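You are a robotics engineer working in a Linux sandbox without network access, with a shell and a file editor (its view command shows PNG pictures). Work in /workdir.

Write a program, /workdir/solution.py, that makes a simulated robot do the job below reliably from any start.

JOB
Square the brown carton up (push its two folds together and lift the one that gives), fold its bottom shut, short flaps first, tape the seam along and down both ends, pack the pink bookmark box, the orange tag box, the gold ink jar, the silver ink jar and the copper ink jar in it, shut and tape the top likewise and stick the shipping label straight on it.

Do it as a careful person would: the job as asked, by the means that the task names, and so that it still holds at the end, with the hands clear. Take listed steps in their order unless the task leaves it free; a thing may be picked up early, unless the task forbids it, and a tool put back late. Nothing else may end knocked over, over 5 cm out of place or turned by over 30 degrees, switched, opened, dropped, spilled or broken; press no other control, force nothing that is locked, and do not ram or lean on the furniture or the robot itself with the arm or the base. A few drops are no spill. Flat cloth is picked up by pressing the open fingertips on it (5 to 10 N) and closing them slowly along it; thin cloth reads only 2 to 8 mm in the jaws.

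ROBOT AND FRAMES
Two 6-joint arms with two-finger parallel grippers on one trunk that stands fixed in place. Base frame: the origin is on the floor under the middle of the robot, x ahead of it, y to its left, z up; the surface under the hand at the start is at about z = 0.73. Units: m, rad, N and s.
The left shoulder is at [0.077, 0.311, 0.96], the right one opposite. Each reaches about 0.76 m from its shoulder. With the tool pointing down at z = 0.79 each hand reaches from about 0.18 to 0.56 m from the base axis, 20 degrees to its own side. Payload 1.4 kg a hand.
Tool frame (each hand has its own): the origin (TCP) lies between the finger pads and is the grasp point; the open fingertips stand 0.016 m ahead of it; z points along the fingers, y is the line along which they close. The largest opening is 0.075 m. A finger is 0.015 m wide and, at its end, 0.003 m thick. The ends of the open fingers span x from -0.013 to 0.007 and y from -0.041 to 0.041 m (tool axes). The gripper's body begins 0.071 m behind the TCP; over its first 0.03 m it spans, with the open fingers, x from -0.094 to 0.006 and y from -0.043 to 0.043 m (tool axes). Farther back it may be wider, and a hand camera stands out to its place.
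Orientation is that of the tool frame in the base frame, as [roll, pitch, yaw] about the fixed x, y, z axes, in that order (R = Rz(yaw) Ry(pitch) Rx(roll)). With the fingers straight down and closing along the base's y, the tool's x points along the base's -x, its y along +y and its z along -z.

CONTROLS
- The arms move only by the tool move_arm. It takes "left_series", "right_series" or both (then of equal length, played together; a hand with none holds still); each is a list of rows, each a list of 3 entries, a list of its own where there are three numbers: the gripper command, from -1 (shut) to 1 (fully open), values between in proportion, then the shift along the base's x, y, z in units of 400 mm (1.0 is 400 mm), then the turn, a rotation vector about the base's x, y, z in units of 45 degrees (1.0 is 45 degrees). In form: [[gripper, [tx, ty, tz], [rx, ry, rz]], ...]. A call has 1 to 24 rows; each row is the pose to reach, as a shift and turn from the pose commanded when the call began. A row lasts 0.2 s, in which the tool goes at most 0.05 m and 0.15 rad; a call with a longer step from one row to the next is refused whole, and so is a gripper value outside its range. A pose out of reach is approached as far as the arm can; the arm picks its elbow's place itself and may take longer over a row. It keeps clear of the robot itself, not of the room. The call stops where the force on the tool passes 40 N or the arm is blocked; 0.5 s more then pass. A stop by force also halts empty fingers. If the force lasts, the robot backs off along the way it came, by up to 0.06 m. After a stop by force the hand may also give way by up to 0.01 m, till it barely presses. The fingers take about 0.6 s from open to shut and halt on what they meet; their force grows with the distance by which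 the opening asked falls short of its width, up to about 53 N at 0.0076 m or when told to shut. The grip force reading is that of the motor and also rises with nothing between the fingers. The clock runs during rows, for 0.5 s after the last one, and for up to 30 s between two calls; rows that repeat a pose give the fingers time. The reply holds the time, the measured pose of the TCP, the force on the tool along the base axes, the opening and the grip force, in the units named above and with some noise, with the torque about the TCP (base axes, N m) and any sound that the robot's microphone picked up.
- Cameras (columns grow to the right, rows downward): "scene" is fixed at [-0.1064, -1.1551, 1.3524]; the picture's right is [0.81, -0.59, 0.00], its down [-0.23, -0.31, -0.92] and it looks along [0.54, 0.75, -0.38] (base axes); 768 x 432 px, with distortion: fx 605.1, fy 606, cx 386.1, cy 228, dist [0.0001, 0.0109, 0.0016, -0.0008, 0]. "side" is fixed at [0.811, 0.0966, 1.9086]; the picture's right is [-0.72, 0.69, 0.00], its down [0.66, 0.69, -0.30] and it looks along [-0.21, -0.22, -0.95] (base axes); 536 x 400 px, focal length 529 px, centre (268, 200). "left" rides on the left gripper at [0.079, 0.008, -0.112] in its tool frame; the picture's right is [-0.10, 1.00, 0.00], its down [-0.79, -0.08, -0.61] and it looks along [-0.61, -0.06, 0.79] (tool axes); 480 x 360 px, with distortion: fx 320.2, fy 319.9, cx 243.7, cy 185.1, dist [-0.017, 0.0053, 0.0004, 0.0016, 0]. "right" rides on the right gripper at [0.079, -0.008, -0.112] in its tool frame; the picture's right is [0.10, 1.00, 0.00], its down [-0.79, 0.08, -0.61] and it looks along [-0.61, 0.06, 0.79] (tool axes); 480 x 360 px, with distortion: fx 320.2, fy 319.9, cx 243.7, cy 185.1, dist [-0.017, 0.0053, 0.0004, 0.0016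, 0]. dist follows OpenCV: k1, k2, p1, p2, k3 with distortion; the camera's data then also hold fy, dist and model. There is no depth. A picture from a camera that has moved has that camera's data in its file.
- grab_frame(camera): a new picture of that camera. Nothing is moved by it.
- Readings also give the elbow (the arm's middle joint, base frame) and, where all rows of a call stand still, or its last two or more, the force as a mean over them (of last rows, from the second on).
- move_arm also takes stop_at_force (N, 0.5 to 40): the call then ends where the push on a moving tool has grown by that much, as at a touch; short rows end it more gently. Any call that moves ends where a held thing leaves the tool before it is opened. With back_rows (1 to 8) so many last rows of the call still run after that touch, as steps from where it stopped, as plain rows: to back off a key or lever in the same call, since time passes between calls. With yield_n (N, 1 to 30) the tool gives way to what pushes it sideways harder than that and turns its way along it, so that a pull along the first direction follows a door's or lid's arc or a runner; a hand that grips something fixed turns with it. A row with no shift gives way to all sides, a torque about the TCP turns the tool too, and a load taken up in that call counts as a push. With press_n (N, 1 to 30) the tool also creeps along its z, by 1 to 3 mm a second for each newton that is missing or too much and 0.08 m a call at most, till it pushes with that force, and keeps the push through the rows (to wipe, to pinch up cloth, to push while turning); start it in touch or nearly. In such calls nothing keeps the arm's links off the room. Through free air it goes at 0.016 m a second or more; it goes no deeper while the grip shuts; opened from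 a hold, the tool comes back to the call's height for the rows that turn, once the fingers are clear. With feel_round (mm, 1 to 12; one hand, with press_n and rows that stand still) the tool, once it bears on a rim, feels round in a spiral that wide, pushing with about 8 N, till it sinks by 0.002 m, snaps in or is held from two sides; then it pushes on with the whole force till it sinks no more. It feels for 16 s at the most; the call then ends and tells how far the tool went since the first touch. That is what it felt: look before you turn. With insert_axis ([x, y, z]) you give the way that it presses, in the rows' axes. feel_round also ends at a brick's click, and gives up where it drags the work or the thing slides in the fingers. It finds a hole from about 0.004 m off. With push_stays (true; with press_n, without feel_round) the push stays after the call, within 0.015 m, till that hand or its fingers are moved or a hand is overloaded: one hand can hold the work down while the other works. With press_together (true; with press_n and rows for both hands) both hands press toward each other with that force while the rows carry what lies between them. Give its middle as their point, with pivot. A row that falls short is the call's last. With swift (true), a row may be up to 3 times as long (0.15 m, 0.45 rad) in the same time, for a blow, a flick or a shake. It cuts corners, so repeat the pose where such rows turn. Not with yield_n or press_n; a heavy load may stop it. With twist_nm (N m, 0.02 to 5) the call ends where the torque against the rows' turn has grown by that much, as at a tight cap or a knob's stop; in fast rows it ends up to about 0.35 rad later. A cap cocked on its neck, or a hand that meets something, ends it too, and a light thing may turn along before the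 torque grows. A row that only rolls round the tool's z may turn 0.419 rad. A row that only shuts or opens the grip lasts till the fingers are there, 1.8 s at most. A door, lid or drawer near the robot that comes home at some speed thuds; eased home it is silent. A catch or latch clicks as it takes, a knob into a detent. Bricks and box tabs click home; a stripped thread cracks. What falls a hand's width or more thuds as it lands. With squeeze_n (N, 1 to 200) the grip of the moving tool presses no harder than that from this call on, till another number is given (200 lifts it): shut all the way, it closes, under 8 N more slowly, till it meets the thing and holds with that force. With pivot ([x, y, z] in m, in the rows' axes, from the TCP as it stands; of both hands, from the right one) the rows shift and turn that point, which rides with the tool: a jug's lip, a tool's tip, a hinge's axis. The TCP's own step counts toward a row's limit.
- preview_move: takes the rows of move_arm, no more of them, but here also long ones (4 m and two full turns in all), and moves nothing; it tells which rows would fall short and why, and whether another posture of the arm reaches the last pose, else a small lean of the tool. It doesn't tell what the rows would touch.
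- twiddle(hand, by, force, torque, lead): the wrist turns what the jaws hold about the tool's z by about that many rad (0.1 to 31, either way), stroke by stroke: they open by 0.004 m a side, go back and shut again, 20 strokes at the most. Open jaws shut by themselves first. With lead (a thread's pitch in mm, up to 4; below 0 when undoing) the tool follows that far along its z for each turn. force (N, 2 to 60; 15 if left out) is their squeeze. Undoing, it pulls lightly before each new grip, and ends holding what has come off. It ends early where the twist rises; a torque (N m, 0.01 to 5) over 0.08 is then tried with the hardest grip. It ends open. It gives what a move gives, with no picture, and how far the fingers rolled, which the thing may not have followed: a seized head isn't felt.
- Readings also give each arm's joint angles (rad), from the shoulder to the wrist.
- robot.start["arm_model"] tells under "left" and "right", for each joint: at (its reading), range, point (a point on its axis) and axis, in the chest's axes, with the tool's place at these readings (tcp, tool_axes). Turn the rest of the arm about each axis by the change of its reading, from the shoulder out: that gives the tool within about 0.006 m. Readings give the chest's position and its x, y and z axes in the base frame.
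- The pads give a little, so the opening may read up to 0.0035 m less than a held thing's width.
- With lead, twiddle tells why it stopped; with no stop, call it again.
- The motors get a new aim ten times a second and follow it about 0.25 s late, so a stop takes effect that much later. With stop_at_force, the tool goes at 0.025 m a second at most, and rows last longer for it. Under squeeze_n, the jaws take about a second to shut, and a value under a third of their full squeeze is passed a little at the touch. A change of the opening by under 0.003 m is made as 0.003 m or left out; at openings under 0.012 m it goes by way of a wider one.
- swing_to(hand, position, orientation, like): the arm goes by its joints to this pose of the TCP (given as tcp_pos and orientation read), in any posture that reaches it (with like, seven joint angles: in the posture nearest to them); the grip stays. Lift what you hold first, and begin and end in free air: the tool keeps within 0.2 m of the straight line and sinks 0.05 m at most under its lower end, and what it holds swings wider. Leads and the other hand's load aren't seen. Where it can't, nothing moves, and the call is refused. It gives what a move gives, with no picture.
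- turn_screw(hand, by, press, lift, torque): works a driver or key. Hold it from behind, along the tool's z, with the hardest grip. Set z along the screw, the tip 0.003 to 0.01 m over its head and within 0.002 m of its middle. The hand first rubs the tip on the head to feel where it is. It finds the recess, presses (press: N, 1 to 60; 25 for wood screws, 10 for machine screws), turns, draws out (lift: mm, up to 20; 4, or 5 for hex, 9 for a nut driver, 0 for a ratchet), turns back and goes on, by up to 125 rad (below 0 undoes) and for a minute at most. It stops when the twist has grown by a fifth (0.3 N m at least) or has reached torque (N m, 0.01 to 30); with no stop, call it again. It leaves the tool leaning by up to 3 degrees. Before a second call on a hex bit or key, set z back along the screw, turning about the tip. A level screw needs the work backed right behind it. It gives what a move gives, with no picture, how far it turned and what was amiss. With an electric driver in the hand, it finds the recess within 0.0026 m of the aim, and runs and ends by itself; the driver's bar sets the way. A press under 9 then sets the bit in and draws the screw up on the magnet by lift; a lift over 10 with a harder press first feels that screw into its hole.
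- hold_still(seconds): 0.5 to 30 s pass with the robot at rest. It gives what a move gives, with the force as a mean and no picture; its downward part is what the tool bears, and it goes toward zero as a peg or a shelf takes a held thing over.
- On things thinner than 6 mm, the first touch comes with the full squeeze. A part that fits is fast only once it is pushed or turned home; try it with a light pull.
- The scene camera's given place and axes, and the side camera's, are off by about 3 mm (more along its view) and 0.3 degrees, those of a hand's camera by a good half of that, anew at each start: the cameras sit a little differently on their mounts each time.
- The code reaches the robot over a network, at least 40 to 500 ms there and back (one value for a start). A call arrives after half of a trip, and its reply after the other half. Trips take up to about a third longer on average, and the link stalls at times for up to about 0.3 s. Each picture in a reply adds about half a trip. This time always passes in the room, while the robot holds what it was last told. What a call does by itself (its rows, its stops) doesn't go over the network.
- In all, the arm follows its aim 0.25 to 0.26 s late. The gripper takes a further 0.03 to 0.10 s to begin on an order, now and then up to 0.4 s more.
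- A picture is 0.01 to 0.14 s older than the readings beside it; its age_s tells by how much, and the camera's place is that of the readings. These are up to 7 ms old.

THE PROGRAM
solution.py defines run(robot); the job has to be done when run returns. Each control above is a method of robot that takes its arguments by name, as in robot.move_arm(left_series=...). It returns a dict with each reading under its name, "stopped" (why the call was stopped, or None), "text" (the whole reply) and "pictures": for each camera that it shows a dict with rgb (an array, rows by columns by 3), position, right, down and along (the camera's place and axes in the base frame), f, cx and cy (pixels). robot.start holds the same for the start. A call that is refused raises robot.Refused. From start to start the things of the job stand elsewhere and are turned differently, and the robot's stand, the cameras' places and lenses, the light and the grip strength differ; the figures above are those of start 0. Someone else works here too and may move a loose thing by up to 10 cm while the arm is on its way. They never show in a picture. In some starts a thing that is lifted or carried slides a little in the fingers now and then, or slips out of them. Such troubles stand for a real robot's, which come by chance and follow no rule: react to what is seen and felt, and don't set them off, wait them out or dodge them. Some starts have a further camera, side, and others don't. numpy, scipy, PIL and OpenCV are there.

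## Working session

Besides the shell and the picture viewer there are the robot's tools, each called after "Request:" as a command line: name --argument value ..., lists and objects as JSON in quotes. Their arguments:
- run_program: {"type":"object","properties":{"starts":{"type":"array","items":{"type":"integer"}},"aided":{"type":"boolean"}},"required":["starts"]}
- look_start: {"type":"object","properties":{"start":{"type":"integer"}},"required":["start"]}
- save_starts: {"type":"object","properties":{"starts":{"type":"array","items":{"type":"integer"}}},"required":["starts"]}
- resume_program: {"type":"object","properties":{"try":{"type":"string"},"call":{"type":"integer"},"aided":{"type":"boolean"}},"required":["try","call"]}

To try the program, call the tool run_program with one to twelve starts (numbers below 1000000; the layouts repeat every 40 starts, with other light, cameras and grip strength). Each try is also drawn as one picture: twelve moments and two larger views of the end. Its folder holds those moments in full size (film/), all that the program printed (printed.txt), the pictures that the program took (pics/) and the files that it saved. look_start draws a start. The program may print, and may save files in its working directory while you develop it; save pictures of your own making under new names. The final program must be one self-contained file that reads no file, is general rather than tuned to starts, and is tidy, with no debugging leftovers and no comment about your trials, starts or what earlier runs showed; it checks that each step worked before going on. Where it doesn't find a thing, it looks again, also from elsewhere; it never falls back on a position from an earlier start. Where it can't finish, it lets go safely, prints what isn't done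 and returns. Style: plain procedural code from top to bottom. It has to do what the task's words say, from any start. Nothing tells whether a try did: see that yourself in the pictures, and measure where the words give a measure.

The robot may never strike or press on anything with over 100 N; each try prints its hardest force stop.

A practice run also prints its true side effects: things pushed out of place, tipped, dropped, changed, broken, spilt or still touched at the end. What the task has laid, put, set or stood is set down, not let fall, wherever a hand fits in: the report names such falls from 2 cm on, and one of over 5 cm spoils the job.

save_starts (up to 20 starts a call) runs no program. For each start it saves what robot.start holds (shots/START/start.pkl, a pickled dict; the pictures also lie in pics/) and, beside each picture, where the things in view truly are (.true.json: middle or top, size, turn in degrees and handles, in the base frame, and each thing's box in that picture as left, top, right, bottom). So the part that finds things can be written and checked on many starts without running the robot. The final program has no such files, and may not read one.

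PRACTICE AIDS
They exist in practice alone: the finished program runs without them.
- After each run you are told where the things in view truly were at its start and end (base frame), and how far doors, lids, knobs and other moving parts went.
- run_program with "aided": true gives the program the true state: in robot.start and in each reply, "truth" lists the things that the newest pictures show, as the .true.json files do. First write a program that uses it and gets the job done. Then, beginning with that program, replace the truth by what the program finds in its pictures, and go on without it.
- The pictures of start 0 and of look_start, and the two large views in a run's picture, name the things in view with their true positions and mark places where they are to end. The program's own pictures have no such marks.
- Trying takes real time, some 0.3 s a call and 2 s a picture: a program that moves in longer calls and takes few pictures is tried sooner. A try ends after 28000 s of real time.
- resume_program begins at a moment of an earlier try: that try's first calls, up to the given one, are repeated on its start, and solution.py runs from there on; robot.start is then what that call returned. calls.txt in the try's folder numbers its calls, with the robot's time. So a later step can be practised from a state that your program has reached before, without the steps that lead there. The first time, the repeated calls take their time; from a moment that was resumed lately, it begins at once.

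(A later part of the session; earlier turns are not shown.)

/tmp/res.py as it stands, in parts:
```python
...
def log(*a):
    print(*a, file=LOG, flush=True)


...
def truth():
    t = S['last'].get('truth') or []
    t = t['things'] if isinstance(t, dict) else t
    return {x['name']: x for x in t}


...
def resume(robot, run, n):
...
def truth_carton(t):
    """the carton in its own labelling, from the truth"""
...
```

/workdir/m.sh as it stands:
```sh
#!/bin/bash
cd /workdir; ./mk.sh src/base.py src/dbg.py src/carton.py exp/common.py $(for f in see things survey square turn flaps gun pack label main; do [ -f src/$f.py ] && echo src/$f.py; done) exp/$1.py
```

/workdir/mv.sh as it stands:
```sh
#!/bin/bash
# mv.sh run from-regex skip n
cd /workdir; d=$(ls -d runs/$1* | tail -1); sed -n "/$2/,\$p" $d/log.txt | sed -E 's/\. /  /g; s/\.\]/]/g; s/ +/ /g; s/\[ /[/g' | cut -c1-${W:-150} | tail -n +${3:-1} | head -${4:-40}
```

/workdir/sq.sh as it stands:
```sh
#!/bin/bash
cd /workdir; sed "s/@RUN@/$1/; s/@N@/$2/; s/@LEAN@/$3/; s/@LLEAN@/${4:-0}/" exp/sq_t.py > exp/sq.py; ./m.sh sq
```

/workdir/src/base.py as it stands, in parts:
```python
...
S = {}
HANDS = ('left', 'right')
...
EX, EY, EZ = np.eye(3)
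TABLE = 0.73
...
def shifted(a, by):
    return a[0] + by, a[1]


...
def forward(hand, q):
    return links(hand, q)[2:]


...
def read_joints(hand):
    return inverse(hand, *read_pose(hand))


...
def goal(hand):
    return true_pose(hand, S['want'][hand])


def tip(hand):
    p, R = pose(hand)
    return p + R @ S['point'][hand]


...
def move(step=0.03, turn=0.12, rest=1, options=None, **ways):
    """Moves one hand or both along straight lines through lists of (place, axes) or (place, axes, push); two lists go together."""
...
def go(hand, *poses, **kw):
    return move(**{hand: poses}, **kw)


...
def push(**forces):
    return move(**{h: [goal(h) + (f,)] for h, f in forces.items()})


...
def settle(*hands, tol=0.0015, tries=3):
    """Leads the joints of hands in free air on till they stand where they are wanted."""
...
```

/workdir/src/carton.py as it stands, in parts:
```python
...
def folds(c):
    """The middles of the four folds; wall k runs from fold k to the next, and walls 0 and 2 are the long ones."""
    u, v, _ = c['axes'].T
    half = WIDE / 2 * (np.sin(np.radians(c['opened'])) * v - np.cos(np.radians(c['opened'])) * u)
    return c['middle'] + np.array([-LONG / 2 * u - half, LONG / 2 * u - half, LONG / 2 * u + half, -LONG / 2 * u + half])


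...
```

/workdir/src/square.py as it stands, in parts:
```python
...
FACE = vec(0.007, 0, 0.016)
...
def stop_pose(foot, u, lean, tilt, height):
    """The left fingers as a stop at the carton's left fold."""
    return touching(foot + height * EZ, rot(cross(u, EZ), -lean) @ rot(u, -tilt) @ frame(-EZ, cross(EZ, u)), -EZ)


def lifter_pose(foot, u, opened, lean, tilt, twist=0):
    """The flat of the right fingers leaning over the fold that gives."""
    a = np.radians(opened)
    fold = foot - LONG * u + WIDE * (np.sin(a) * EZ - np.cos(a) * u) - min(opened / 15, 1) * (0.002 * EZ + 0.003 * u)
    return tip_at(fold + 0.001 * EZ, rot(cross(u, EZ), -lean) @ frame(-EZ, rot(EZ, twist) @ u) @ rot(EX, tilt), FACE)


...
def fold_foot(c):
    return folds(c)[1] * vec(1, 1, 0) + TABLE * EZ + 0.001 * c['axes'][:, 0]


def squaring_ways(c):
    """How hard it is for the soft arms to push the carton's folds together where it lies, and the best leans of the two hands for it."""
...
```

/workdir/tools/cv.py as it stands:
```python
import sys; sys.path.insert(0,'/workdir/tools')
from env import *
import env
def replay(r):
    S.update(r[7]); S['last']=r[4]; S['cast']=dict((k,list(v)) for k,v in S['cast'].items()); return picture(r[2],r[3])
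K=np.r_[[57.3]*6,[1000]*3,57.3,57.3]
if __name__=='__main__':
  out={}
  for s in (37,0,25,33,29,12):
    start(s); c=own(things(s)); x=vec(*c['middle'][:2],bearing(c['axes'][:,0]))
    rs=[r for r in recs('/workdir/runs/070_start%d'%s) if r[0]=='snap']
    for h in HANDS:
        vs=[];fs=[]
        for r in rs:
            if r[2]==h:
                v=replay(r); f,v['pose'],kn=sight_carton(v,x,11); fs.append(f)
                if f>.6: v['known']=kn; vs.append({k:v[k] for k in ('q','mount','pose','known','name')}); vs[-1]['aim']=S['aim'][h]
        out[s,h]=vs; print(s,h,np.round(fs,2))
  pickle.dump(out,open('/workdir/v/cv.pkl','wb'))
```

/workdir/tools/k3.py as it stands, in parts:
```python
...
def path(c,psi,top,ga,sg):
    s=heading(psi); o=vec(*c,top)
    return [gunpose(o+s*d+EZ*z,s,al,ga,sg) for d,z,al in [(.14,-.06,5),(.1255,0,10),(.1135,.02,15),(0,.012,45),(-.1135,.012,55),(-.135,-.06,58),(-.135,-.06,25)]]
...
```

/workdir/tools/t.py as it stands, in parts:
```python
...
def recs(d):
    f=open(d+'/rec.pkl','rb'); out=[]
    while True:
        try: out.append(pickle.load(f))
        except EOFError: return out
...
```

```bash
cd /workdir/tools; cat > /tmp/g.py <<'EOF'
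import sys; sys.path.insert(0,'/workdir/tools')
from cv import *
seen={}
for r in recs('/workdir/runs/082_start123'):
    if r[0]=='snap' and r[1]<50 and r[5]:
        for x in (r[5]['things'] if isinstance(r[5],dict) else r[5]): seen[x['name']]=x
for n,x in seen.items():
    if 'carton' in n and 'top flap' not in n: print({k:v for k,v in x.items() if k not in('box',)})
EOF
python3 /tmp/g.py | cut -c1-420
```

```text
{'name': 'brown carton', 'centre': [0.407, -0.175, 0.732], 'size': [0.22, 0.101, 0.004], 'yaw': -95.0, 'tilt': 0, 'foot_top_z': [0.73, 0.733]}
{'name': 'brown carton inside', 'top': [0.363, -0.171, 0.808], 'size': [0.208, 0.138], 'yaw': -95.0}
{'name': 'brown carton back wall', 'centre': [0.393, -0.324, 0.741], 'moves': 'turns', 'axis': [-1.0, 0.09, 0.0], 'pivot': [0.383, -0.434, 0.739], 'now': 178.0, 'shut_open': [90.0, 0.0]}
{'name': 'brown carton back bottom flap', 'centre': [0.304, -0.316, 0.741], 'handles': [[0.271, -0.349, 0.741]], 'moves': 'turns', 'axis': [-0.09, -1.0, 0.0], 'pivot': [0.342, -0.319, 0.741], 'now': 0.0, 'shut_open': [90.0, 0.0]}
{'name': 'brown carton front bottom flap', 'centre': [0.319, -0.167, 0.732], 'handles': [[0.292, -0.128, 0.732]], 'moves': 'turns', 'axis': [0.09, 1.0, 0.0], 'pivot': [0.357, -0.17, 0.732], 'now': 0.0, 'shut_open': [90.0, 0.0]}
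{'name': 'brown carton left bottom flap', 'centre': [0.326, -0.132, 0.738], 'handles': [[0.294, -0.153, 0.739]], 'moves': 'turns', 'axis': [-0.09, -0.99, 0.03], 'pivot': [0.364, -0.136, 0.738], 'now': 0.0, 'shut_open': [90.0, 0.0]}
{'name': 'brown carton left wall', 'centre': [0.41, -0.14, 0.738], 'moves': 'turns', 'axis': [-1.0, 0.09, 0.0], 'pivot': [0.403, -0.215, 0.739], 'now': 2.0, 'shut_open': [90.0, 0.0]}
{'name': 'brown carton right wall', 'centre': [0.39, -0.359, 0.734], 'moves': 'turns', 'axis': [-1.0, 0.09, 0.0], 'pivot': [0.397, -0.284, 0.733], 'now': 2.0, 'shut_open': [90.0, 0.0]}
{'name': 'brown carton right bottom flap', 'centre': [0.305, -0.351, 0.734], 'handles': [[0.278, -0.324, 0.734]], 'moves': 'turns', 'axis': [0.09, 0.99, -0.03], 'pivot': [0.343, -0.355, 0.734], 'now': -0.0, 'shut_open': [90.0, 0.0]}
```

```bash
cd /workdir; cat > exp/sq_t.py <<'EOF'


def run(robot):
    resume(robot, '@RUN@', @N@)
    HIGHT, LLEAN = @LEAN@, @LLEAN@
    c = S['carton']
    u = c['axes'][:, 0]
    foot = fold_foot(c) + 0.01 * u
    S['point']['right'] = FACE
    cost, (lean, tilt), (spin, twist) = squaring_ways(c)
    lean = LLEAN or lean
    log('square', lean, tilt, spin, twist)
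    def lifter(by, l=-8):
        return shifted(lifter_pose(foot, u, 0, l, 0, twist), by)
    move(left=[stop_pose(foot, u, lean, tilt, 0.008)], right=[lifter(0.009 * EZ - 0.024 * u)], step=0.015)
    settle(*HANDS, tries=2)
    move(left=[stop_pose(foot, u, lean, tilt, -0.002) + (-3 * EZ,)], right=[lifter(-0.002 * EZ - 0.024 * u) + (-2 * EZ,)], step=0.003)
    z = tip('right')[2] - 0.0015 + 0.001 + HIGHT - TABLE - 0.001
    push(left=-8 * EZ)
    go('right', lifter(z * EZ - 0.022 * u) + (0 * EZ,), step=0.003)
    settle('right', tol=0.0008)
    go('right', lifter(z * EZ), step=0.003)
    push(left=-4 * u - 8 * EZ, right=6 * u)
    bias = u * ((tip('right') - goal('right')[0] - goal('right')[1] @ FACE) @ u)
    log('bias', bias, 'z', z)
    go('right', lifter((z + 0.02) * EZ + bias), step=0.005)
    for f in range(8, 37, 2):
        push(left=-0.8 * f * u - 10 * EZ, right=f * u)
        t = truth_carton(truth())
        log('F', f, 'open %.1f' % t['opened'], 'tilt %.1f' % np.degrees(t['axes'][2, 0]), 'hinge', (1000 * (folds(t)[3] - tip('right'))).round(1))
        if t['opened'] > 6 or S['last']['stopped']:
            break
EOF
./sq.sh 082_start123 75 0.0095
```

```text
(no output)
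```

Request:
resume_program --try "082_start123" --call 75 --aided true

```text
start 123: the program ran to its end; ended at 180 s after 19 calls; force stops 1, the hardest at 40 N; side effects: none; picture: runs/085_start123/film.png
truly, at the start (base frame, m): brown carton middle [0.407, -0.175, 0.732], turned -95.0 degrees; pink bookmark box middle [0.293, 0.115, 0.746], turned -91.0 degrees; brown carton inside top [0.363, -0.171, 0.808], turned -95.0 degrees; orange tag box middle [0.378, 0.114, 0.75], turned -91.0 degrees; gold ink jar middle [0.457, 0.177, 0.754], turned -91.0 degrees; silver ink jar middle [0.456, 0.113, 0.754], turned -91.0 degrees; copper ink jar middle [0.456, 0.049, 0.754], turned -91.0 degrees; shipping label middle [0.568, 0.048, 0.805], turned -95.0 degrees; brown carton left bottom flap middle [0.326, -0.132, 0.738], turned to 0.0 degrees (shut 90.0, open 0.0); brown carton front bottom flap middle [0.319, -0.167, 0.732], turned to 0.0 degrees (shut 90.0, open 0.0); brown carton left wall middle [0.41, -0.14, 0.738], turned to 2.0 degrees (shut 90.0, open 0.0); brown carton back bottom flap middle [0.304, -0.316, 0.741], turned to 0.0 degrees (shut 90.0, open 0.0); order tray middle [0.373, 0.114, 0.735], turned -91.0 degrees; brown carton back wall middle [0.393, -0.324, 0.741], turned to 178.0 degrees (shut 90.0, open 0.0); brown carton left top flap middle [0.495, -0.148, 0.738], turned to 0.0 degrees (shut 90.0, open 0.0); brown carton front top flap middle [0.495, -0.183, 0.732], turned to 0.0 degrees (shut 90.0, open 0.0)
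truly, at the end (base frame, m): brown carton middle [0.371, -0.203, 0.732], turned -97.0 degrees; pink bookmark box middle [0.293, 0.115, 0.746], turned -91.0 degrees; brown carton inside top [0.327, -0.197, 0.808], turned -97.0 degrees; orange tag box middle [0.378, 0.114, 0.75], turned -91.0 degrees; gold ink jar middle [0.457, 0.177, 0.754], turned -91.0 degrees; silver ink jar middle [0.456, 0.113, 0.754], turned -91.0 degrees; copper ink jar middle [0.456, 0.049, 0.754], turned -91.0 degrees; shipping label middle [0.568, 0.048, 0.805], turned -95.0 degrees; brown carton back wall middle [0.354, -0.351, 0.741], turned to 178.0 degrees (shut 90.0, open 0.0); brown carton back bottom flap middle [0.265, -0.341, 0.741], turned to 0.0 degrees (shut 90.0, open 0.0); brown carton left wall middle [0.375, -0.168, 0.738], turned to 2.0 degrees (shut 90.0, open 0.0); brown carton left bottom flap middle [0.291, -0.158, 0.738], turned to 0.0 degrees (shut 90.0, open 0.0); brown carton left top flap middle [0.459, -0.178, 0.738], turned to 0.0 degrees (shut 90.0, open 0.0); brown carton back top flap middle [0.442, -0.362, 0.741], turned to 0.0 degrees (shut 90.0, open 0.0); brown carton front bottom flap middle [0.283, -0.192, 0.732], turned to 0.1 degrees (shut 90.0, open 0.0); brown carton front top flap middle [0.459, -0.213, 0.732], turned to 0.0 degrees (shut 90.0, open 0.0)
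truly, parts that move: brown carton left bottom flap turns from 90 (shut) to 0 (open) degrees: 0 at the start, 0 to 0 on the way, 0 at the end; brown carton front bottom flap turns from 90 (shut) to 0 (open) degrees: 0 at the start, 0 to 0.1 on the way, 0.1 at the end; brown carton left wall turns from 90 (shut) to 0 (open) degrees: 2 at the start, 2 to 2 on the way, 2 at the end; brown carton back bottom flap turns from 90 (shut) to 0 (open) degrees: 0 at the start, 0 to 0 on the way, 0 at the end; brown carton back wall turns from 90 (shut) to 0 (open) degrees: 178 at the start, 178 to 178 on the way, 178 at the end; brown carton left top flap turns from 90 (shut) to 0 (open) degrees: 0 at the start, 0 to 0 on the way, 0 at the end; brown carton front top flap turns from 90 (shut) to 0 (open) degrees: 0 at the start, 0 to 0 on the way, 0 at the end; brown carton back top flap turns from 90 (shut) to 0 (open) degrees: 0 at the start, 0 to 0 on the way, 0 at the end
```

```bash
cd /workdir; ./mv.sh 085 . 6 70 | grep -v " l \["
```

```text
 #77 r [340 -422 740] e [-1 2 0] F [-2 3 1] w0.0/39 
 #78 r [344 -427 742] e [3 -3 2] F [-2 2 2] w0.0/39 
 #79 r [345 -431 730] e [4 -7 1] F [1 0 4] w0.0/39 
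 #81 r [342 -426 739] e [1 -4 0] F [2 -2 -2] w0.0/39 
 #82 r [340 -421 738] e [-1 1 -2] F [3 -2 -2] w0.0/39 
 #83 r [342 -423 740] e [1 -1 0] F [-0 1 -2] w0.0/40 
 #84 r [342 -423 740] e [1 -1 0] F [2 -2 -2] w0.0/39 
 #85 r [347 -402 738] e [2 -2 -1] F [2 -2 -2] w0.0/40 
 #86 r [347 -393 740] e [2 7 1] F [1 -5 -2] w0.0/39 
bias [0.0012 0.0074 0 ] z 0.008130009764490298
 #87 r [337 -361 766] e [-9 32 7] F [2 -2 -1] w0.0/39 
 #88 r [335 -351 769] e [-11 42 10] F [1 -2 -3] w0.0/39 
F 8 open 2.0 tilt -0.1 hinge [7.8 -50.8 -29.3]
 #89 r [332 -341 773] e [-14 52 13] F [2 -2 -0] w0.0/39 
F 10 open 2.0 tilt -0.1 hinge [10.8 -60.2 -33 ]
 #90 r [330 -332 777] e [-16 61 18] F [1 -2 -1] w0.0/39 
F 12 open 2.0 tilt -0.1 hinge [12.3 -69.9 -37.5]
 #91 r [329 -324 782] e [-17 69 23] F [2 -1 -2] w0.0/39 
F 14 open 2.0 tilt -0.1 hinge [13.2 -81.3 -42.6]
 #92 r [327 -316 786] e [-19 77 27] F [0 -0 0] w0.0/39 
F 16 open 2.0 tilt -0.1 hinge [14.2 -101.7 -46.6]
 #93 r [324 -306 791] e [-22 87 32] F [1 -1 -1] w0.0/39 
F 18 open 2.0 tilt -0.1 hinge [16.6 -127.9 -51.7]
 #94 r [323 -301 796] e [-22 92 36] F [-1 -1 -0] w0.0/39 stopped in row 2 (left hand): the force on the tool passed its limit a
F 20 open 2.0 tilt -0.1 hinge [17.5 -159.7 -56 ]
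```

```bash
cd /workdir/tools; cat > /tmp/g.py <<'EOF'
import sys; sys.path.insert(0,'/workdir/tools')
from cv import *
np.set_printoptions(precision=2,suppress=True,linewidth=200)
for run in ('083_start123','084_start123'):
  for r in recs('/workdir/runs/'+run):
    if r[0]=='move' and r[1]>=86:
        S.update(r[3]); S['last']=r[2]; q=read_joints('right'); d=S['aim']['right']-q
        print(r[1],'push',S['push']['right'][1].round(0),'q',q,'aim-q',d,'F',r[2]['right_wrist_force'],r[2]['right_torque'],'lead %.0f'%(1000*np.linalg.norm(forward('right',S['aim']['right'])[0]-forward('right',q)[0])))
EOF
python3 /tmp/g.py | cut -c1-220
```

```text
86 push 14.0 q [-0.35  0.54  2.04  0.69 -0.27  1.43] aim-q [ 0.05 -0.01 -0.    0.09  0.27  0.  ] F [-2.5, -13.5, -1.3] [-0.14, 0.02, 0.03] lead 65
87 push 16.0 q [-0.35  0.54  2.03  0.69 -0.27  1.42] aim-q [ 0.06 -0.01  0.    0.09  0.3   0.01] F [-2.0, -16.1, -0.3] [-0.2, 0.05, 0.06] lead 73
88 push 18.0 q [-0.34  0.54  2.03  0.7  -0.27  1.43] aim-q [ 0.07 -0.01  0.01  0.1   0.33  0.  ] F [-2.6, -17.1, -1.2] [-0.28, 0.02, 0.01] lead 81
89 push 20.0 q [-0.34  0.54  2.03  0.7  -0.26  1.43] aim-q [ 0.07 -0.01  0.01  0.11  0.37  0.  ] F [-2.1, -19.4, 0.3] [-0.19, 0.04, 0.1] lead 90
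90 push 22.0 q [-0.34  0.54  2.03  0.7  -0.26  1.43] aim-q [ 0.08 -0.01  0.01  0.12  0.4   0.  ] F [-2.1, -21.6, -0.7] [-0.23, 0.02, 0.07] lead 98
91 push 24.0 q [-0.34  0.54  2.03  0.7  -0.26  1.43] aim-q [ 0.09 -0.01  0.02  0.13  0.44 -0.  ] F [-2.8, -22.3, 0.6] [-0.26, 0.02, 0.04] lead 106
92 push 26.0 q [-0.34  0.54  2.03  0.7  -0.26  1.43] aim-q [ 0.09 -0.01  0.02  0.14  0.47 -0.  ] F [-3.7, -22.2, -0.2] [-0.36, 0.03, 0.02] lead 114
93 push 28.0 q [-0.35  0.54  2.03  0.7  -0.28  1.43] aim-q [ 0.11 -0.    0.02  0.15  0.53  0.  ] F [0.0, -3.0, 1.0] [0.08, 0.03, 0.0] lead 129
86 push 14.0 q [-0.51  0.62  1.97  0.72  0.01  1.23] aim-q [ 0.06 -0.01  0.03  0.15  0.23  0.01] F [-1.1, -16.7, -1.4] [-0.15, -0.06, 0.09] lead 74
87 push 16.0 q [-0.51  0.62  1.98  0.73  0.01  1.23] aim-q [ 0.07 -0.01  0.04  0.16  0.26  0.01] F [-1.4, -18.0, -1.1] [-0.21, -0.06, 0.05] lead 82
88 push 18.0 q [-0.51  0.62  1.98  0.73  0.02  1.23] aim-q [ 0.08 -0.    0.04  0.18  0.29  0.  ] F [-1.4, -20.8, -1.3] [-0.18, -0.04, 0.04] lead 90
89 push 20.0 q [-0.51  0.62  1.98  0.73  0.02  1.23] aim-q [ 0.08 -0.    0.04  0.2   0.33  0.  ] F [-1.2, -21.5, -0.9] [-0.23, -0.04, 0.08] lead 98
90 push 22.0 q [-0.51  0.62  1.98  0.73  0.02  1.23] aim-q [0.09 0.   0.04 0.21 0.36 0.  ] F [-2.0, -23.2, 0.0] [-0.24, -0.03, 0.05] lead 106
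91 push 24.0 q [-0.5   0.62  1.98  0.73  0.02  1.23] aim-q [0.09 0.   0.05 0.23 0.39 0.  ] F [-2.2, -24.9, -1.4] [-0.31, -0.09, 0.05] lead 114
92 push 26.0 q [-0.5   0.62  1.98  0.73  0.02  1.23] aim-q [0.1  0.01 0.05 0.24 0.42 0.  ] F [-3.3, -26.5, -0.1] [-0.4, 0.0, 0.1] lead 121
93 push 28.0 q [-0.5   0.62  1.98  0.74  0.03  1.23] aim-q [0.11 0.01 0.05 0.26 0.45 0.  ] F [-3.3, -27.6, -0.2] [-0.37, -0.02, 0.11] lead 128
94 push 30.0 q [-0.5   0.61  1.98  0.74  0.03  1.23] aim-q [0.11 0.01 0.05 0.27 0.49 0.  ] F [-4.7, -29.7, -0.2] [-0.38, -0.04, 0.08] lead 135
95 push 32.0 q [-0.51  0.61  1.97  0.73  0.    1.23] aim-q [0.13 0.02 0.07 0.29 0.54 0.01] F [0.5, -2.1, -0.2] [0.06, 0.01, 0.02] lead 151
```

```bash
cd /workdir; cp exp/sq_t.py exp/sq_edge.py; cat > exp/sq_t.py <<'EOF'


def run(robot):
    resume(robot, '@RUN@', @N@)
    c = S['carton']
    u = c['axes'][:, 0]
    foot = fold_foot(c) + 0.01 * u
    S['point']['right'] = FACE
    cost, (lean, tilt), (spin, twist) = squaring_ways(c)
    for LEAN, lean, tilt in @LEAN@:
        log('square', LEAN, lean, tilt, spin, twist)
        def lifter(by, l=LEAN):
            return shifted(lifter_pose(foot, u, 0, l, spin, twist), by)
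        move(left=[stop_pose(foot + 0.003 * u, u, lean, tilt, 0.008)], right=[lifter(0.009 * EZ - 0.024 * u)], step=0.015)
        settle(*HANDS, tries=2)
        move(left=[stop_pose(foot, u, lean, tilt, -0.002) + (-3 * EZ,)], right=[lifter(0.001 * EZ - 0.024 * u)], step=0.003)
        push(left=-8 * EZ)
        go('right', lifter(0.001 * EZ), step=0.003)
        push(left=-4 * u - 8 * EZ, right=7 * u)
        bias = u * ((tip('right') - goal('right')[0] - goal('right')[1] @ FACE) @ u)
        go('right', lifter(0.02 * EZ + bias), step=0.005)
        for f in range(10, 27, 2):
            push(left=-0.8 * f * u - 10 * EZ, right=f * u)
            t = truth_carton(truth())
            log('F', f, S['last']['right_wrist_force'][1], 'open %.1f' % t['opened'], 'tilt %.1f' % np.degrees(t['axes'][2, 0]))
            if t['opened'] > 6:
                return
            if S['last']['stopped']:
                break
        push(left=-4 * u - 6 * EZ, right=6 * u)
        go('right', lifter(0.001 * EZ + bias), step=0.005)
        push(left=0 * u, right=0 * u)
        go('right', lifter(0.005 * EZ - 0.02 * u), step=0.005)
EOF
./sq.sh 082_start123 75 "((8,45,0),(8,55,0),(8,18,0))"
```

```text
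(no output)
```

Request:
resume_program --try "082_start123" --call 75 --aided true

```text
start 123: the program ran to its end; ended at 250 s after 63 calls; force stops 0; side effects: carton left is still touched; picture: runs/086_start123/film.png
truly, at the start (base frame, m): brown carton middle [0.407, -0.175, 0.732], turned -95.0 degrees; pink bookmark box middle [0.293, 0.115, 0.746], turned -91.0 degrees; brown carton inside top [0.363, -0.171, 0.808], turned -95.0 degrees; orange tag box middle [0.378, 0.114, 0.75], turned -91.0 degrees; gold ink jar middle [0.457, 0.177, 0.754], turned -91.0 degrees; silver ink jar middle [0.456, 0.113, 0.754], turned -91.0 degrees; copper ink jar middle [0.456, 0.049, 0.754], turned -91.0 degrees; shipping label middle [0.568, 0.048, 0.805], turned -95.0 degrees; brown carton left bottom flap middle [0.326, -0.132, 0.738], turned to 0.0 degrees (shut 90.0, open 0.0); brown carton front bottom flap middle [0.319, -0.167, 0.732], turned to 0.0 degrees (shut 90.0, open 0.0); brown carton left wall middle [0.41, -0.14, 0.738], turned to 2.0 degrees (shut 90.0, open 0.0); brown carton back bottom flap middle [0.304, -0.316, 0.741], turned to 0.0 degrees (shut 90.0, open 0.0); order tray middle [0.373, 0.114, 0.735], turned -91.0 degrees; brown carton back wall middle [0.393, -0.324, 0.741], turned to 178.0 degrees (shut 90.0, open 0.0); brown carton left top flap middle [0.495, -0.148, 0.738], turned to 0.0 degrees (shut 90.0, open 0.0); brown carton front top flap middle [0.495, -0.183, 0.732], turned to 0.0 degrees (shut 90.0, open 0.0)
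truly, at the end (base frame, m): brown carton middle [0.371, -0.137, 0.732], turned -99.0 degrees; pink bookmark box middle [0.297, 0.142, 0.746], turned -96.0 degrees; brown carton inside top [0.327, -0.13, 0.808], turned -99.0 degrees; orange tag box middle [0.382, 0.134, 0.75], turned -97.0 degrees; gold ink jar middle [0.467, 0.189, 0.754], turned -97.0 degrees; silver ink jar middle [0.459, 0.125, 0.754], turned -97.0 degrees; copper ink jar middle [0.466, 0.086, 0.754], turned -83.0 degrees; shipping label middle [0.568, 0.048, 0.805], turned -95.0 degrees; brown carton left wall middle [0.377, -0.102, 0.738], turned to 2.0 degrees (shut 90.0, open 0.0); brown carton left top flap middle [0.461, -0.115, 0.738], turned to 0.0 degrees (shut 90.0, open 0.0); brown carton front top flap middle [0.459, -0.151, 0.732], turned to 0.1 degrees (shut 90.0, open 0.0); brown carton left bottom flap middle [0.293, -0.088, 0.738], turned to 0.3 degrees (shut 90.0, open 0.0); brown carton front bottom flap middle [0.284, -0.123, 0.732], turned to 0.0 degrees (shut 90.0, open 0.0); brown carton back wall middle [0.348, -0.285, 0.741], turned to 178.0 degrees (shut 90.0, open 0.0); brown carton back top flap middle [0.435, -0.299, 0.741], turned to 0.1 degrees (shut 90.0, open 0.0); red tape gun middle [0.391, -0.582, 0.759], turned 13.0 degrees
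truly, parts that move: brown carton left bottom flap turns from 90 (shut) to 0 (open) degrees: 0 at the start, 0 to 0.3 on the way, 0.3 at the end; brown carton front bottom flap turns from 90 (shut) to 0 (open) degrees: 0 at the start, -0.1 to 0 on the way, 0 at the end; brown carton left wall turns from 90 (shut) to 0 (open) degrees: 2 at the start, 2 to 2 on the way, 2 at the end; brown carton back bottom flap turns from 90 (shut) to 0 (open) degrees: 0 at the start, 0 to 0.1 on the way, 0.1 at the end; brown carton back wall turns from 90 (shut) to 0 (open) degrees: 178 at the start, 178 to 178 on the way, 178 at the end; brown carton left top flap turns from 90 (shut) to 0 (open) degrees: 0 at the start, 0 to 0 on the way, 0 at the end; brown carton front top flap turns from 90 (shut) to 0 (open) degrees: 0 at the start, 0 to 0.1 on the way, 0.1 at the end; brown carton back top flap turns from 90 (shut) to 0 (open) degrees: 0 at the start, 0 to 0.1 on the way, 0.1 at the end
```

```bash
cd /workdir; ./mv.sh 086 . 1 170 | grep -v " [lr] \["
```

```text
resumed 082_start123 75 156.1
square 8 45 0 10 0
F 10 -7.4 open 2.0 tilt -3.2
F 12 -8.4 open 2.0 tilt -3.3
F 14 -8.8 open 2.0 tilt -3.6
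F 16 -10.1 open 2.0 tilt -3.5
F 18 -10.8 open 2.0 tilt -4.2
F 20 -11.6 open 2.0 tilt -4.1
F 22 -11.5 open 2.0 tilt -4.5
F 24 -10.6 open 2.0 tilt -4.9
F 26 -10.6 open 2.0 tilt -5.7
square 8 55 0 10 0
F 10 -1.7 open 2.0 tilt -0.1
F 12 -2.8 open 2.0 tilt -0.1
F 14 -1.7 open 2.0 tilt -0.1
F 16 -0.8 open 2.0 tilt -0.1
F 18 -2.0 open 2.0 tilt -0.1
F 20 -1.1 open 2.0 tilt -0.1
F 22 -1.6 open 2.0 tilt -0.1
F 24 -1.8 open 2.0 tilt -0.1
F 26 -0.8 open 2.0 tilt -0.1
square 8 18 0 10 0
F 10 -1.4 open 2.0 tilt -0.1
F 12 -0.6 open 2.0 tilt -0.1
F 14 -2.5 open 2.0 tilt -0.1
F 16 -1.4 open 2.0 tilt -0.1
F 18 -1.4 open 2.0 tilt -0.1
F 20 -1.9 open 2.0 tilt -0.1
F 22 -1.5 open 2.0 tilt -0.1
F 24 -1.8 open 2.0 tilt -0.1
F 26 -1.1 open 2.0 tilt -0.1
```

```bash
cd /workdir; W=90 ./mv.sh 086 . 6 32 | grep -v "^F"
```

```text
 #77 r [338 -423 740] e [-3 1 -0] F [-3 3 0] w0.0/39 
 #78 l [403 -31 740] e [-1 1 0] F [-3 0 0] w0.0/41 
 #78 r [343 -426 742] e [3 -2 2] F [-2 2 1] w0.0/39 
 #79 l [412 -39 737] e [9 -4 8] F [-5 2 8] w0.0/41 
 #79 r [349 -430 735] e [8 -6 3] F [1 -0 1] w0.0/39 
 #80 l [414 -39 733] e [11 -4 4] F [-4 1 14] w0.0/41 
 #81 r [345 -404 729] e [1 -3 -3] F [2 -3 -0] w0.0/40 
 #82 l [413 -41 733] e [10 -6 4] F [-4 5 14] w0.0/41 
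 #82 r [346 -398 730] e [1 3 -2] F [1 -9 -1] w0.0/39 
 #83 r [340 -391 749] e [-5 7 -2] F [-1 -7 -2] w0.0/39 
 #84 l [411 -45 735] e [8 -10 5] F [-4 6 14] w0.0/41 
 #84 r [341 -383 750] e [-4 15 -1] F [-1 -7 -1] w0.0/39 
 #85 l [410 -47 736] e [7 -12 6] F [-2 6 13] w0.0/41 
 #85 r [341 -377 752] e [-4 21 1] F [-1 -8 -2] w0.0/39 
 #86 l [408 -51 737] e [4 -16 7] F [-2 7 11] w0.0/41 
 #86 r [342 -372 753] e [-3 25 2] F [0 -9 -3] w0.0/39 
 #87 l [406 -54 738] e [3 -19 8] F [-1 9 12] w0.0/40 
 #87 r [341 -367 754] e [-4 30 3] F [-1 -10 -2] w0.0/39 
 #88 l [404 -56 739] e [1 -21 10] F [0 9 11] w0.0/41 
 #88 r [339 -361 755] e [-6 36 4] F [-2 -11 -2] w0.0/39 
 #89 l [402 -62 741] e [-1 -27 11] F [-1 9 9] w0.0/41 
 #89 r [341 -355 757] e [-5 42 6] F [-1 -12 -2] w0.0/39 
 #90 l [398 -68 743] e [-5 -33 14] F [0 8 8] w0.0/41 
 #90 r [343 -345 759] e [-2 52 8] F [0 -12 -3] w0.0/39 
 #91 l [394 -73 746] e [-9 -38 16] F [0 8 9] w0.0/41 
```

```bash
cd /workdir; sed -i 's/range(10, 27, 2)/range(16, 33, 2)/' exp/sq_t.py; ./sq.sh 082_start123 75 "((6,30,0),(6,15,0),(20,30,10))"
```

```text
(no output)
```

Request:
resume_program --try "082_start123" --call 75 --aided true

```text
start 123: the program ran to its end; ended at 173 s after 12 calls; force stops 0; side effects: carton is still touched; carton right is still touched; carton back is still touched; picture: runs/087_start123/film.png
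truly, at the start (base frame, m): brown carton middle [0.407, -0.175, 0.732], turned -95.0 degrees; pink bookmark box middle [0.293, 0.115, 0.746], turned -91.0 degrees; brown carton inside top [0.363, -0.171, 0.808], turned -95.0 degrees; orange tag box middle [0.378, 0.114, 0.75], turned -91.0 degrees; gold ink jar middle [0.457, 0.177, 0.754], turned -91.0 degrees; silver ink jar middle [0.456, 0.113, 0.754], turned -91.0 degrees; copper ink jar middle [0.456, 0.049, 0.754], turned -91.0 degrees; shipping label middle [0.568, 0.048, 0.805], turned -95.0 degrees; brown carton left bottom flap middle [0.326, -0.132, 0.738], turned to 0.0 degrees (shut 90.0, open 0.0); brown carton front bottom flap middle [0.319, -0.167, 0.732], turned to 0.0 degrees (shut 90.0, open 0.0); brown carton left wall middle [0.41, -0.14, 0.738], turned to 2.0 degrees (shut 90.0, open 0.0); brown carton back bottom flap middle [0.304, -0.316, 0.741], turned to 0.0 degrees (shut 90.0, open 0.0); order tray middle [0.373, 0.114, 0.735], turned -91.0 degrees; brown carton back wall middle [0.393, -0.324, 0.741], turned to 178.0 degrees (shut 90.0, open 0.0); brown carton left top flap middle [0.495, -0.148, 0.738], turned to 0.0 degrees (shut 90.0, open 0.0); brown carton front top flap middle [0.495, -0.183, 0.732], turned to 0.0 degrees (shut 90.0, open 0.0)
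truly, at the end (base frame, m): brown carton middle [0.382, -0.14, 0.732], turned -99.0 degrees; pink bookmark box middle [0.293, 0.115, 0.746], turned -91.0 degrees; brown carton inside top [0.338, -0.134, 0.808], turned -99.0 degrees; orange tag box middle [0.378, 0.114, 0.75], turned -91.0 degrees; gold ink jar middle [0.457, 0.177, 0.754], turned -91.0 degrees; silver ink jar middle [0.456, 0.113, 0.754], turned -91.0 degrees; copper ink jar middle [0.456, 0.049, 0.754], turned -91.0 degrees; shipping label middle [0.568, 0.048, 0.805], turned -95.0 degrees; brown carton left wall middle [0.387, -0.104, 0.749], turned to 10.5 degrees (shut 90.0, open 0.0); brown carton left top flap middle [0.471, -0.118, 0.749], turned to 0.0 degrees (shut 90.0, open 0.0); brown carton back wall middle [0.359, -0.286, 0.763], turned to 169.5 degrees (shut 90.0, open 0.0); brown carton right bottom flap middle [0.269, -0.309, 0.745], turned to -0.0 degrees (shut 90.0, open 0.0); brown carton left bottom flap middle [0.303, -0.091, 0.749], turned to 0.0 degrees (shut 90.0, open 0.0); order tray middle [0.373, 0.114, 0.735], turned -91.0 degrees; brown carton back bottom flap middle [0.271, -0.272, 0.763], turned to 0.0 degrees (shut 90.0, open 0.0); brown carton front top flap middle [0.469, -0.154, 0.732], turned to 0.0 degrees (shut 90.0, open 0.0)
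truly, parts that move: brown carton left bottom flap turns from 90 (shut) to 0 (open) degrees: 0 at the start, 0 to 0 on the way, 0 at the end; brown carton front bottom flap turns from 90 (shut) to 0 (open) degrees: 0 at the start, 0 to 0 on the way, 0 at the end; brown carton left wall turns from 90 (shut) to 0 (open) degrees: 2 at the start, 2 to 10.5 on the way, 10.5 at the end; brown carton back bottom flap turns from 90 (shut) to 0 (open) degrees: 0 at the start, 0 to 0 on the way, 0 at the end; brown carton back wall turns from 90 (shut) to 0 (open) degrees: 178 at the start, 169.5 to 178 on the way, 169.5 at the end; brown carton left top flap turns from 90 (shut) to 0 (open) degrees: 0 at the start, 0 to 0 on the way, 0 at the end; brown carton front top flap turns from 90 (shut) to 0 (open) degrees: 0 at the start, 0 to 0 on the way, 0 at the end; brown carton back top flap turns from 90 (shut) to 0 (open) degrees: 0 at the start, 0 to 0 on the way, 0 at the end
```

```bash
cd /workdir; ./mv.sh 087 . 1 170 | grep -v " [lr] \["
```

```text
resumed 082_start123 75 156.1
square 6 30 0 10 0
F 16 -18.0 open 2.0 tilt -3.2
F 18 -19.8 open 2.0 tilt -3.2
F 20 -19.3 open 5.9 tilt -1.8
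F 22 -22.6 open 10.5 tilt -0.1
```

```bash
cd /workdir; sed -i 's/range(16, 33, 2)/range(10, 33, 2)/; s/for LEAN, lean, tilt in @LEAN@:/for LEAN, lean, tilt, w in @LEAN@:\n        open_to("left", w)/' exp/sq_t.py; sed -i "s/log('F', f, S/log('F', f, width('left'), S/" exp/sq_t.py; ./sq.sh 082_start123 75 "((10,30,0,0.004),)"
```

```text
(no output)
```

Request:
resume_program --try "082_start123" --call 75 --aided true

```text
start 123: the program ran to its end; ended at 186 s after 23 calls; force stops 0; side effects: carton left is still touched; picture: runs/088_start123/film.png
truly, at the start (base frame, m): brown carton middle [0.407, -0.175, 0.732], turned -95.0 degrees; pink bookmark box middle [0.293, 0.115, 0.746], turned -91.0 degrees; brown carton inside top [0.363, -0.171, 0.808], turned -95.0 degrees; orange tag box middle [0.378, 0.114, 0.75], turned -91.0 degrees; gold ink jar middle [0.457, 0.177, 0.754], turned -91.0 degrees; silver ink jar middle [0.456, 0.113, 0.754], turned -91.0 degrees; copper ink jar middle [0.456, 0.049, 0.754], turned -91.0 degrees; shipping label middle [0.568, 0.048, 0.805], turned -95.0 degrees; brown carton left bottom flap middle [0.326, -0.132, 0.738], turned to 0.0 degrees (shut 90.0, open 0.0); brown carton front bottom flap middle [0.319, -0.167, 0.732], turned to 0.0 degrees (shut 90.0, open 0.0); brown carton left wall middle [0.41, -0.14, 0.738], turned to 2.0 degrees (shut 90.0, open 0.0); brown carton back bottom flap middle [0.304, -0.316, 0.741], turned to 0.0 degrees (shut 90.0, open 0.0); order tray middle [0.373, 0.114, 0.735], turned -91.0 degrees; brown carton back wall middle [0.393, -0.324, 0.741], turned to 178.0 degrees (shut 90.0, open 0.0); brown carton left top flap middle [0.495, -0.148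, 0.738], turned to 0.0 degrees (shut 90.0, open 0.0); brown carton front top flap middle [0.495, -0.183, 0.732], turned to 0.0 degrees (shut 90.0, open 0.0)
truly, at the end (base frame, m): brown carton middle [0.384, -0.147, 0.732], turned -99.0 degrees; pink bookmark box middle [0.293, 0.115, 0.746], turned -91.0 degrees; brown carton inside top [0.339, -0.14, 0.809], turned -99.0 degrees; orange tag box middle [0.378, 0.114, 0.75], turned -91.0 degrees; gold ink jar middle [0.457, 0.177, 0.754], turned -91.0 degrees; silver ink jar middle [0.456, 0.113, 0.754], turned -91.0 degrees; copper ink jar middle [0.456, 0.049, 0.754], turned -91.0 degrees; shipping label middle [0.568, 0.048, 0.805], turned -95.0 degrees; brown carton left wall middle [0.389, -0.112, 0.739], turned to 2.0 degrees (shut 90.0, open 0.0); brown carton left top flap middle [0.473, -0.125, 0.739], turned to 0.0 degrees (shut 90.0, open 0.0); brown carton left bottom flap middle [0.305, -0.098, 0.739], turned to 0.0 degrees (shut 90.0, open 0.0); brown carton back wall middle [0.36, -0.295, 0.741], turned to 178.0 degrees (shut 90.0, open 0.0); order tray middle [0.373, 0.114, 0.735], turned -91.0 degrees; brown carton front top flap middle [0.471, -0.161, 0.732], turned to 0.0 degrees (shut 90.0, open 0.0); brown carton front bottom flap middle [0.296, -0.132, 0.732], turned to 0.0 degrees (shut 90.0, open 0.0); brown carton back top flap middle [0.448, -0.309, 0.741], turned to 0.0 degrees (shut 90.0, open 0.0)
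truly, parts that move: brown carton left bottom flap turns from 90 (shut) to 0 (open) degrees: 0 at the start, 0 to 0 on the way, 0 at the end; brown carton front bottom flap turns from 90 (shut) to 0 (open) degrees: 0 at the start, 0 to 0 on the way, 0 at the end; brown carton left wall turns from 90 (shut) to 0 (open) degrees: 2 at the start, 2 to 2.1 on the way, 2 at the end; brown carton back bottom flap turns from 90 (shut) to 0 (open) degrees: 0 at the start, 0 to 0 on the way, 0 at the end; brown carton back wall turns from 90 (shut) to 0 (open) degrees: 178 at the start, 177.9 to 178 on the way, 178 at the end; brown carton left top flap turns from 90 (shut) to 0 (open) degrees: 0 at the start, 0 to 0 on the way, 0 at the end; brown carton front top flap turns from 90 (shut) to 0 (open) degrees: 0 at the start, 0 to 0 on the way, 0 at the end; brown carton back top flap turns from 90 (shut) to 0 (open) degrees: 0 at the start, 0 to 0 on the way, 0 at the end
```

```bash
cd /workdir; ./mv.sh 088 . 1 170 | grep -v " [r] \["
```

```text
resumed 082_start123 75 156.1
square 10 30 0 10 0
 #76 l [403 -31 742] e [-0 1 3] F [-4 2 0] w3.9/0 
 #77 l [404 -32 740] e [0 0 1] F [-4 2 2] w3.9/0 
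 #79 l [403 -32 729] e [-0 3 -0] F [-3 4 5] w3.9/0 
 #80 l [403 -31 727] e [-0 4 -2] F [-4 5 9] w3.9/0 
 #82 l [402 -33 728] e [-1 2 -1] F [-1 8 10] w3.4/0 
 #84 l [402 -34 728] e [-1 1 -1] F [0 12 12] w2.9/0 
F 10 0.0029 -10.4 open 2.0 tilt -3.2
 #85 l [402 -34 728] e [-1 1 -1] F [-2 14 12] w2.9/0 
F 12 0.0029 -12.1 open 2.0 tilt -3.2
 #86 l [402 -34 729] e [-2 1 -0] F [-2 15 13] w2.9/0 
F 14 0.0029 -12.9 open 2.0 tilt -3.2
 #87 l [401 -35 729] e [-2 0 -0] F [-1 17 13] w2.6/0 
F 16 0.0026 -15.6 open 2.0 tilt -3.3
 #88 l [401 -35 729] e [-2 -0 0] F [1 16 13] w2.6/0 
F 18 0.0026 -17.9 open 2.0 tilt -3.3
 #89 l [401 -36 729] e [-2 -1 0] F [-1 19 13] w2.6/0 
F 20 0.0026 -18.8 open 2.0 tilt -3.5
 #90 l [401 -36 729] e [-2 -1 0] F [2 20 12] w2.6/0 
F 22 0.0026 -20.5 open 2.0 tilt -3.5
 #91 l [401 -37 729] e [-2 -2 0] F [2 23 13] w2.3/0 
F 24 0.0023 -22.5 open 2.0 tilt -3.5
 #92 l [401 -37 730] e [-2 -2 1] F [1 23 12] w2.3/0 
F 26 0.0023 -23.8 open 2.0 tilt -3.5
 #93 l [401 -38 730] e [-2 -3 1] F [1 26 12] w2.1/0 
F 28 0.0021 -25.6 open 2.0 tilt -3.5
 #94 l [403 -32 730] e [-0 3 1] F [-0 1 1] w3.4/0 stopped in row 3 (right hand): the arm was blocked (hand on something 
F 30 0.0034 -2.2 open 2.0 tilt -3.8
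 #95 l [402 -32 729] e [-1 -0 -1] F [2 6 6] w3.1/0 
 #97 l [403 -32 730] e [0 0 -0] F [-2 3 1] w3.6/0 
```

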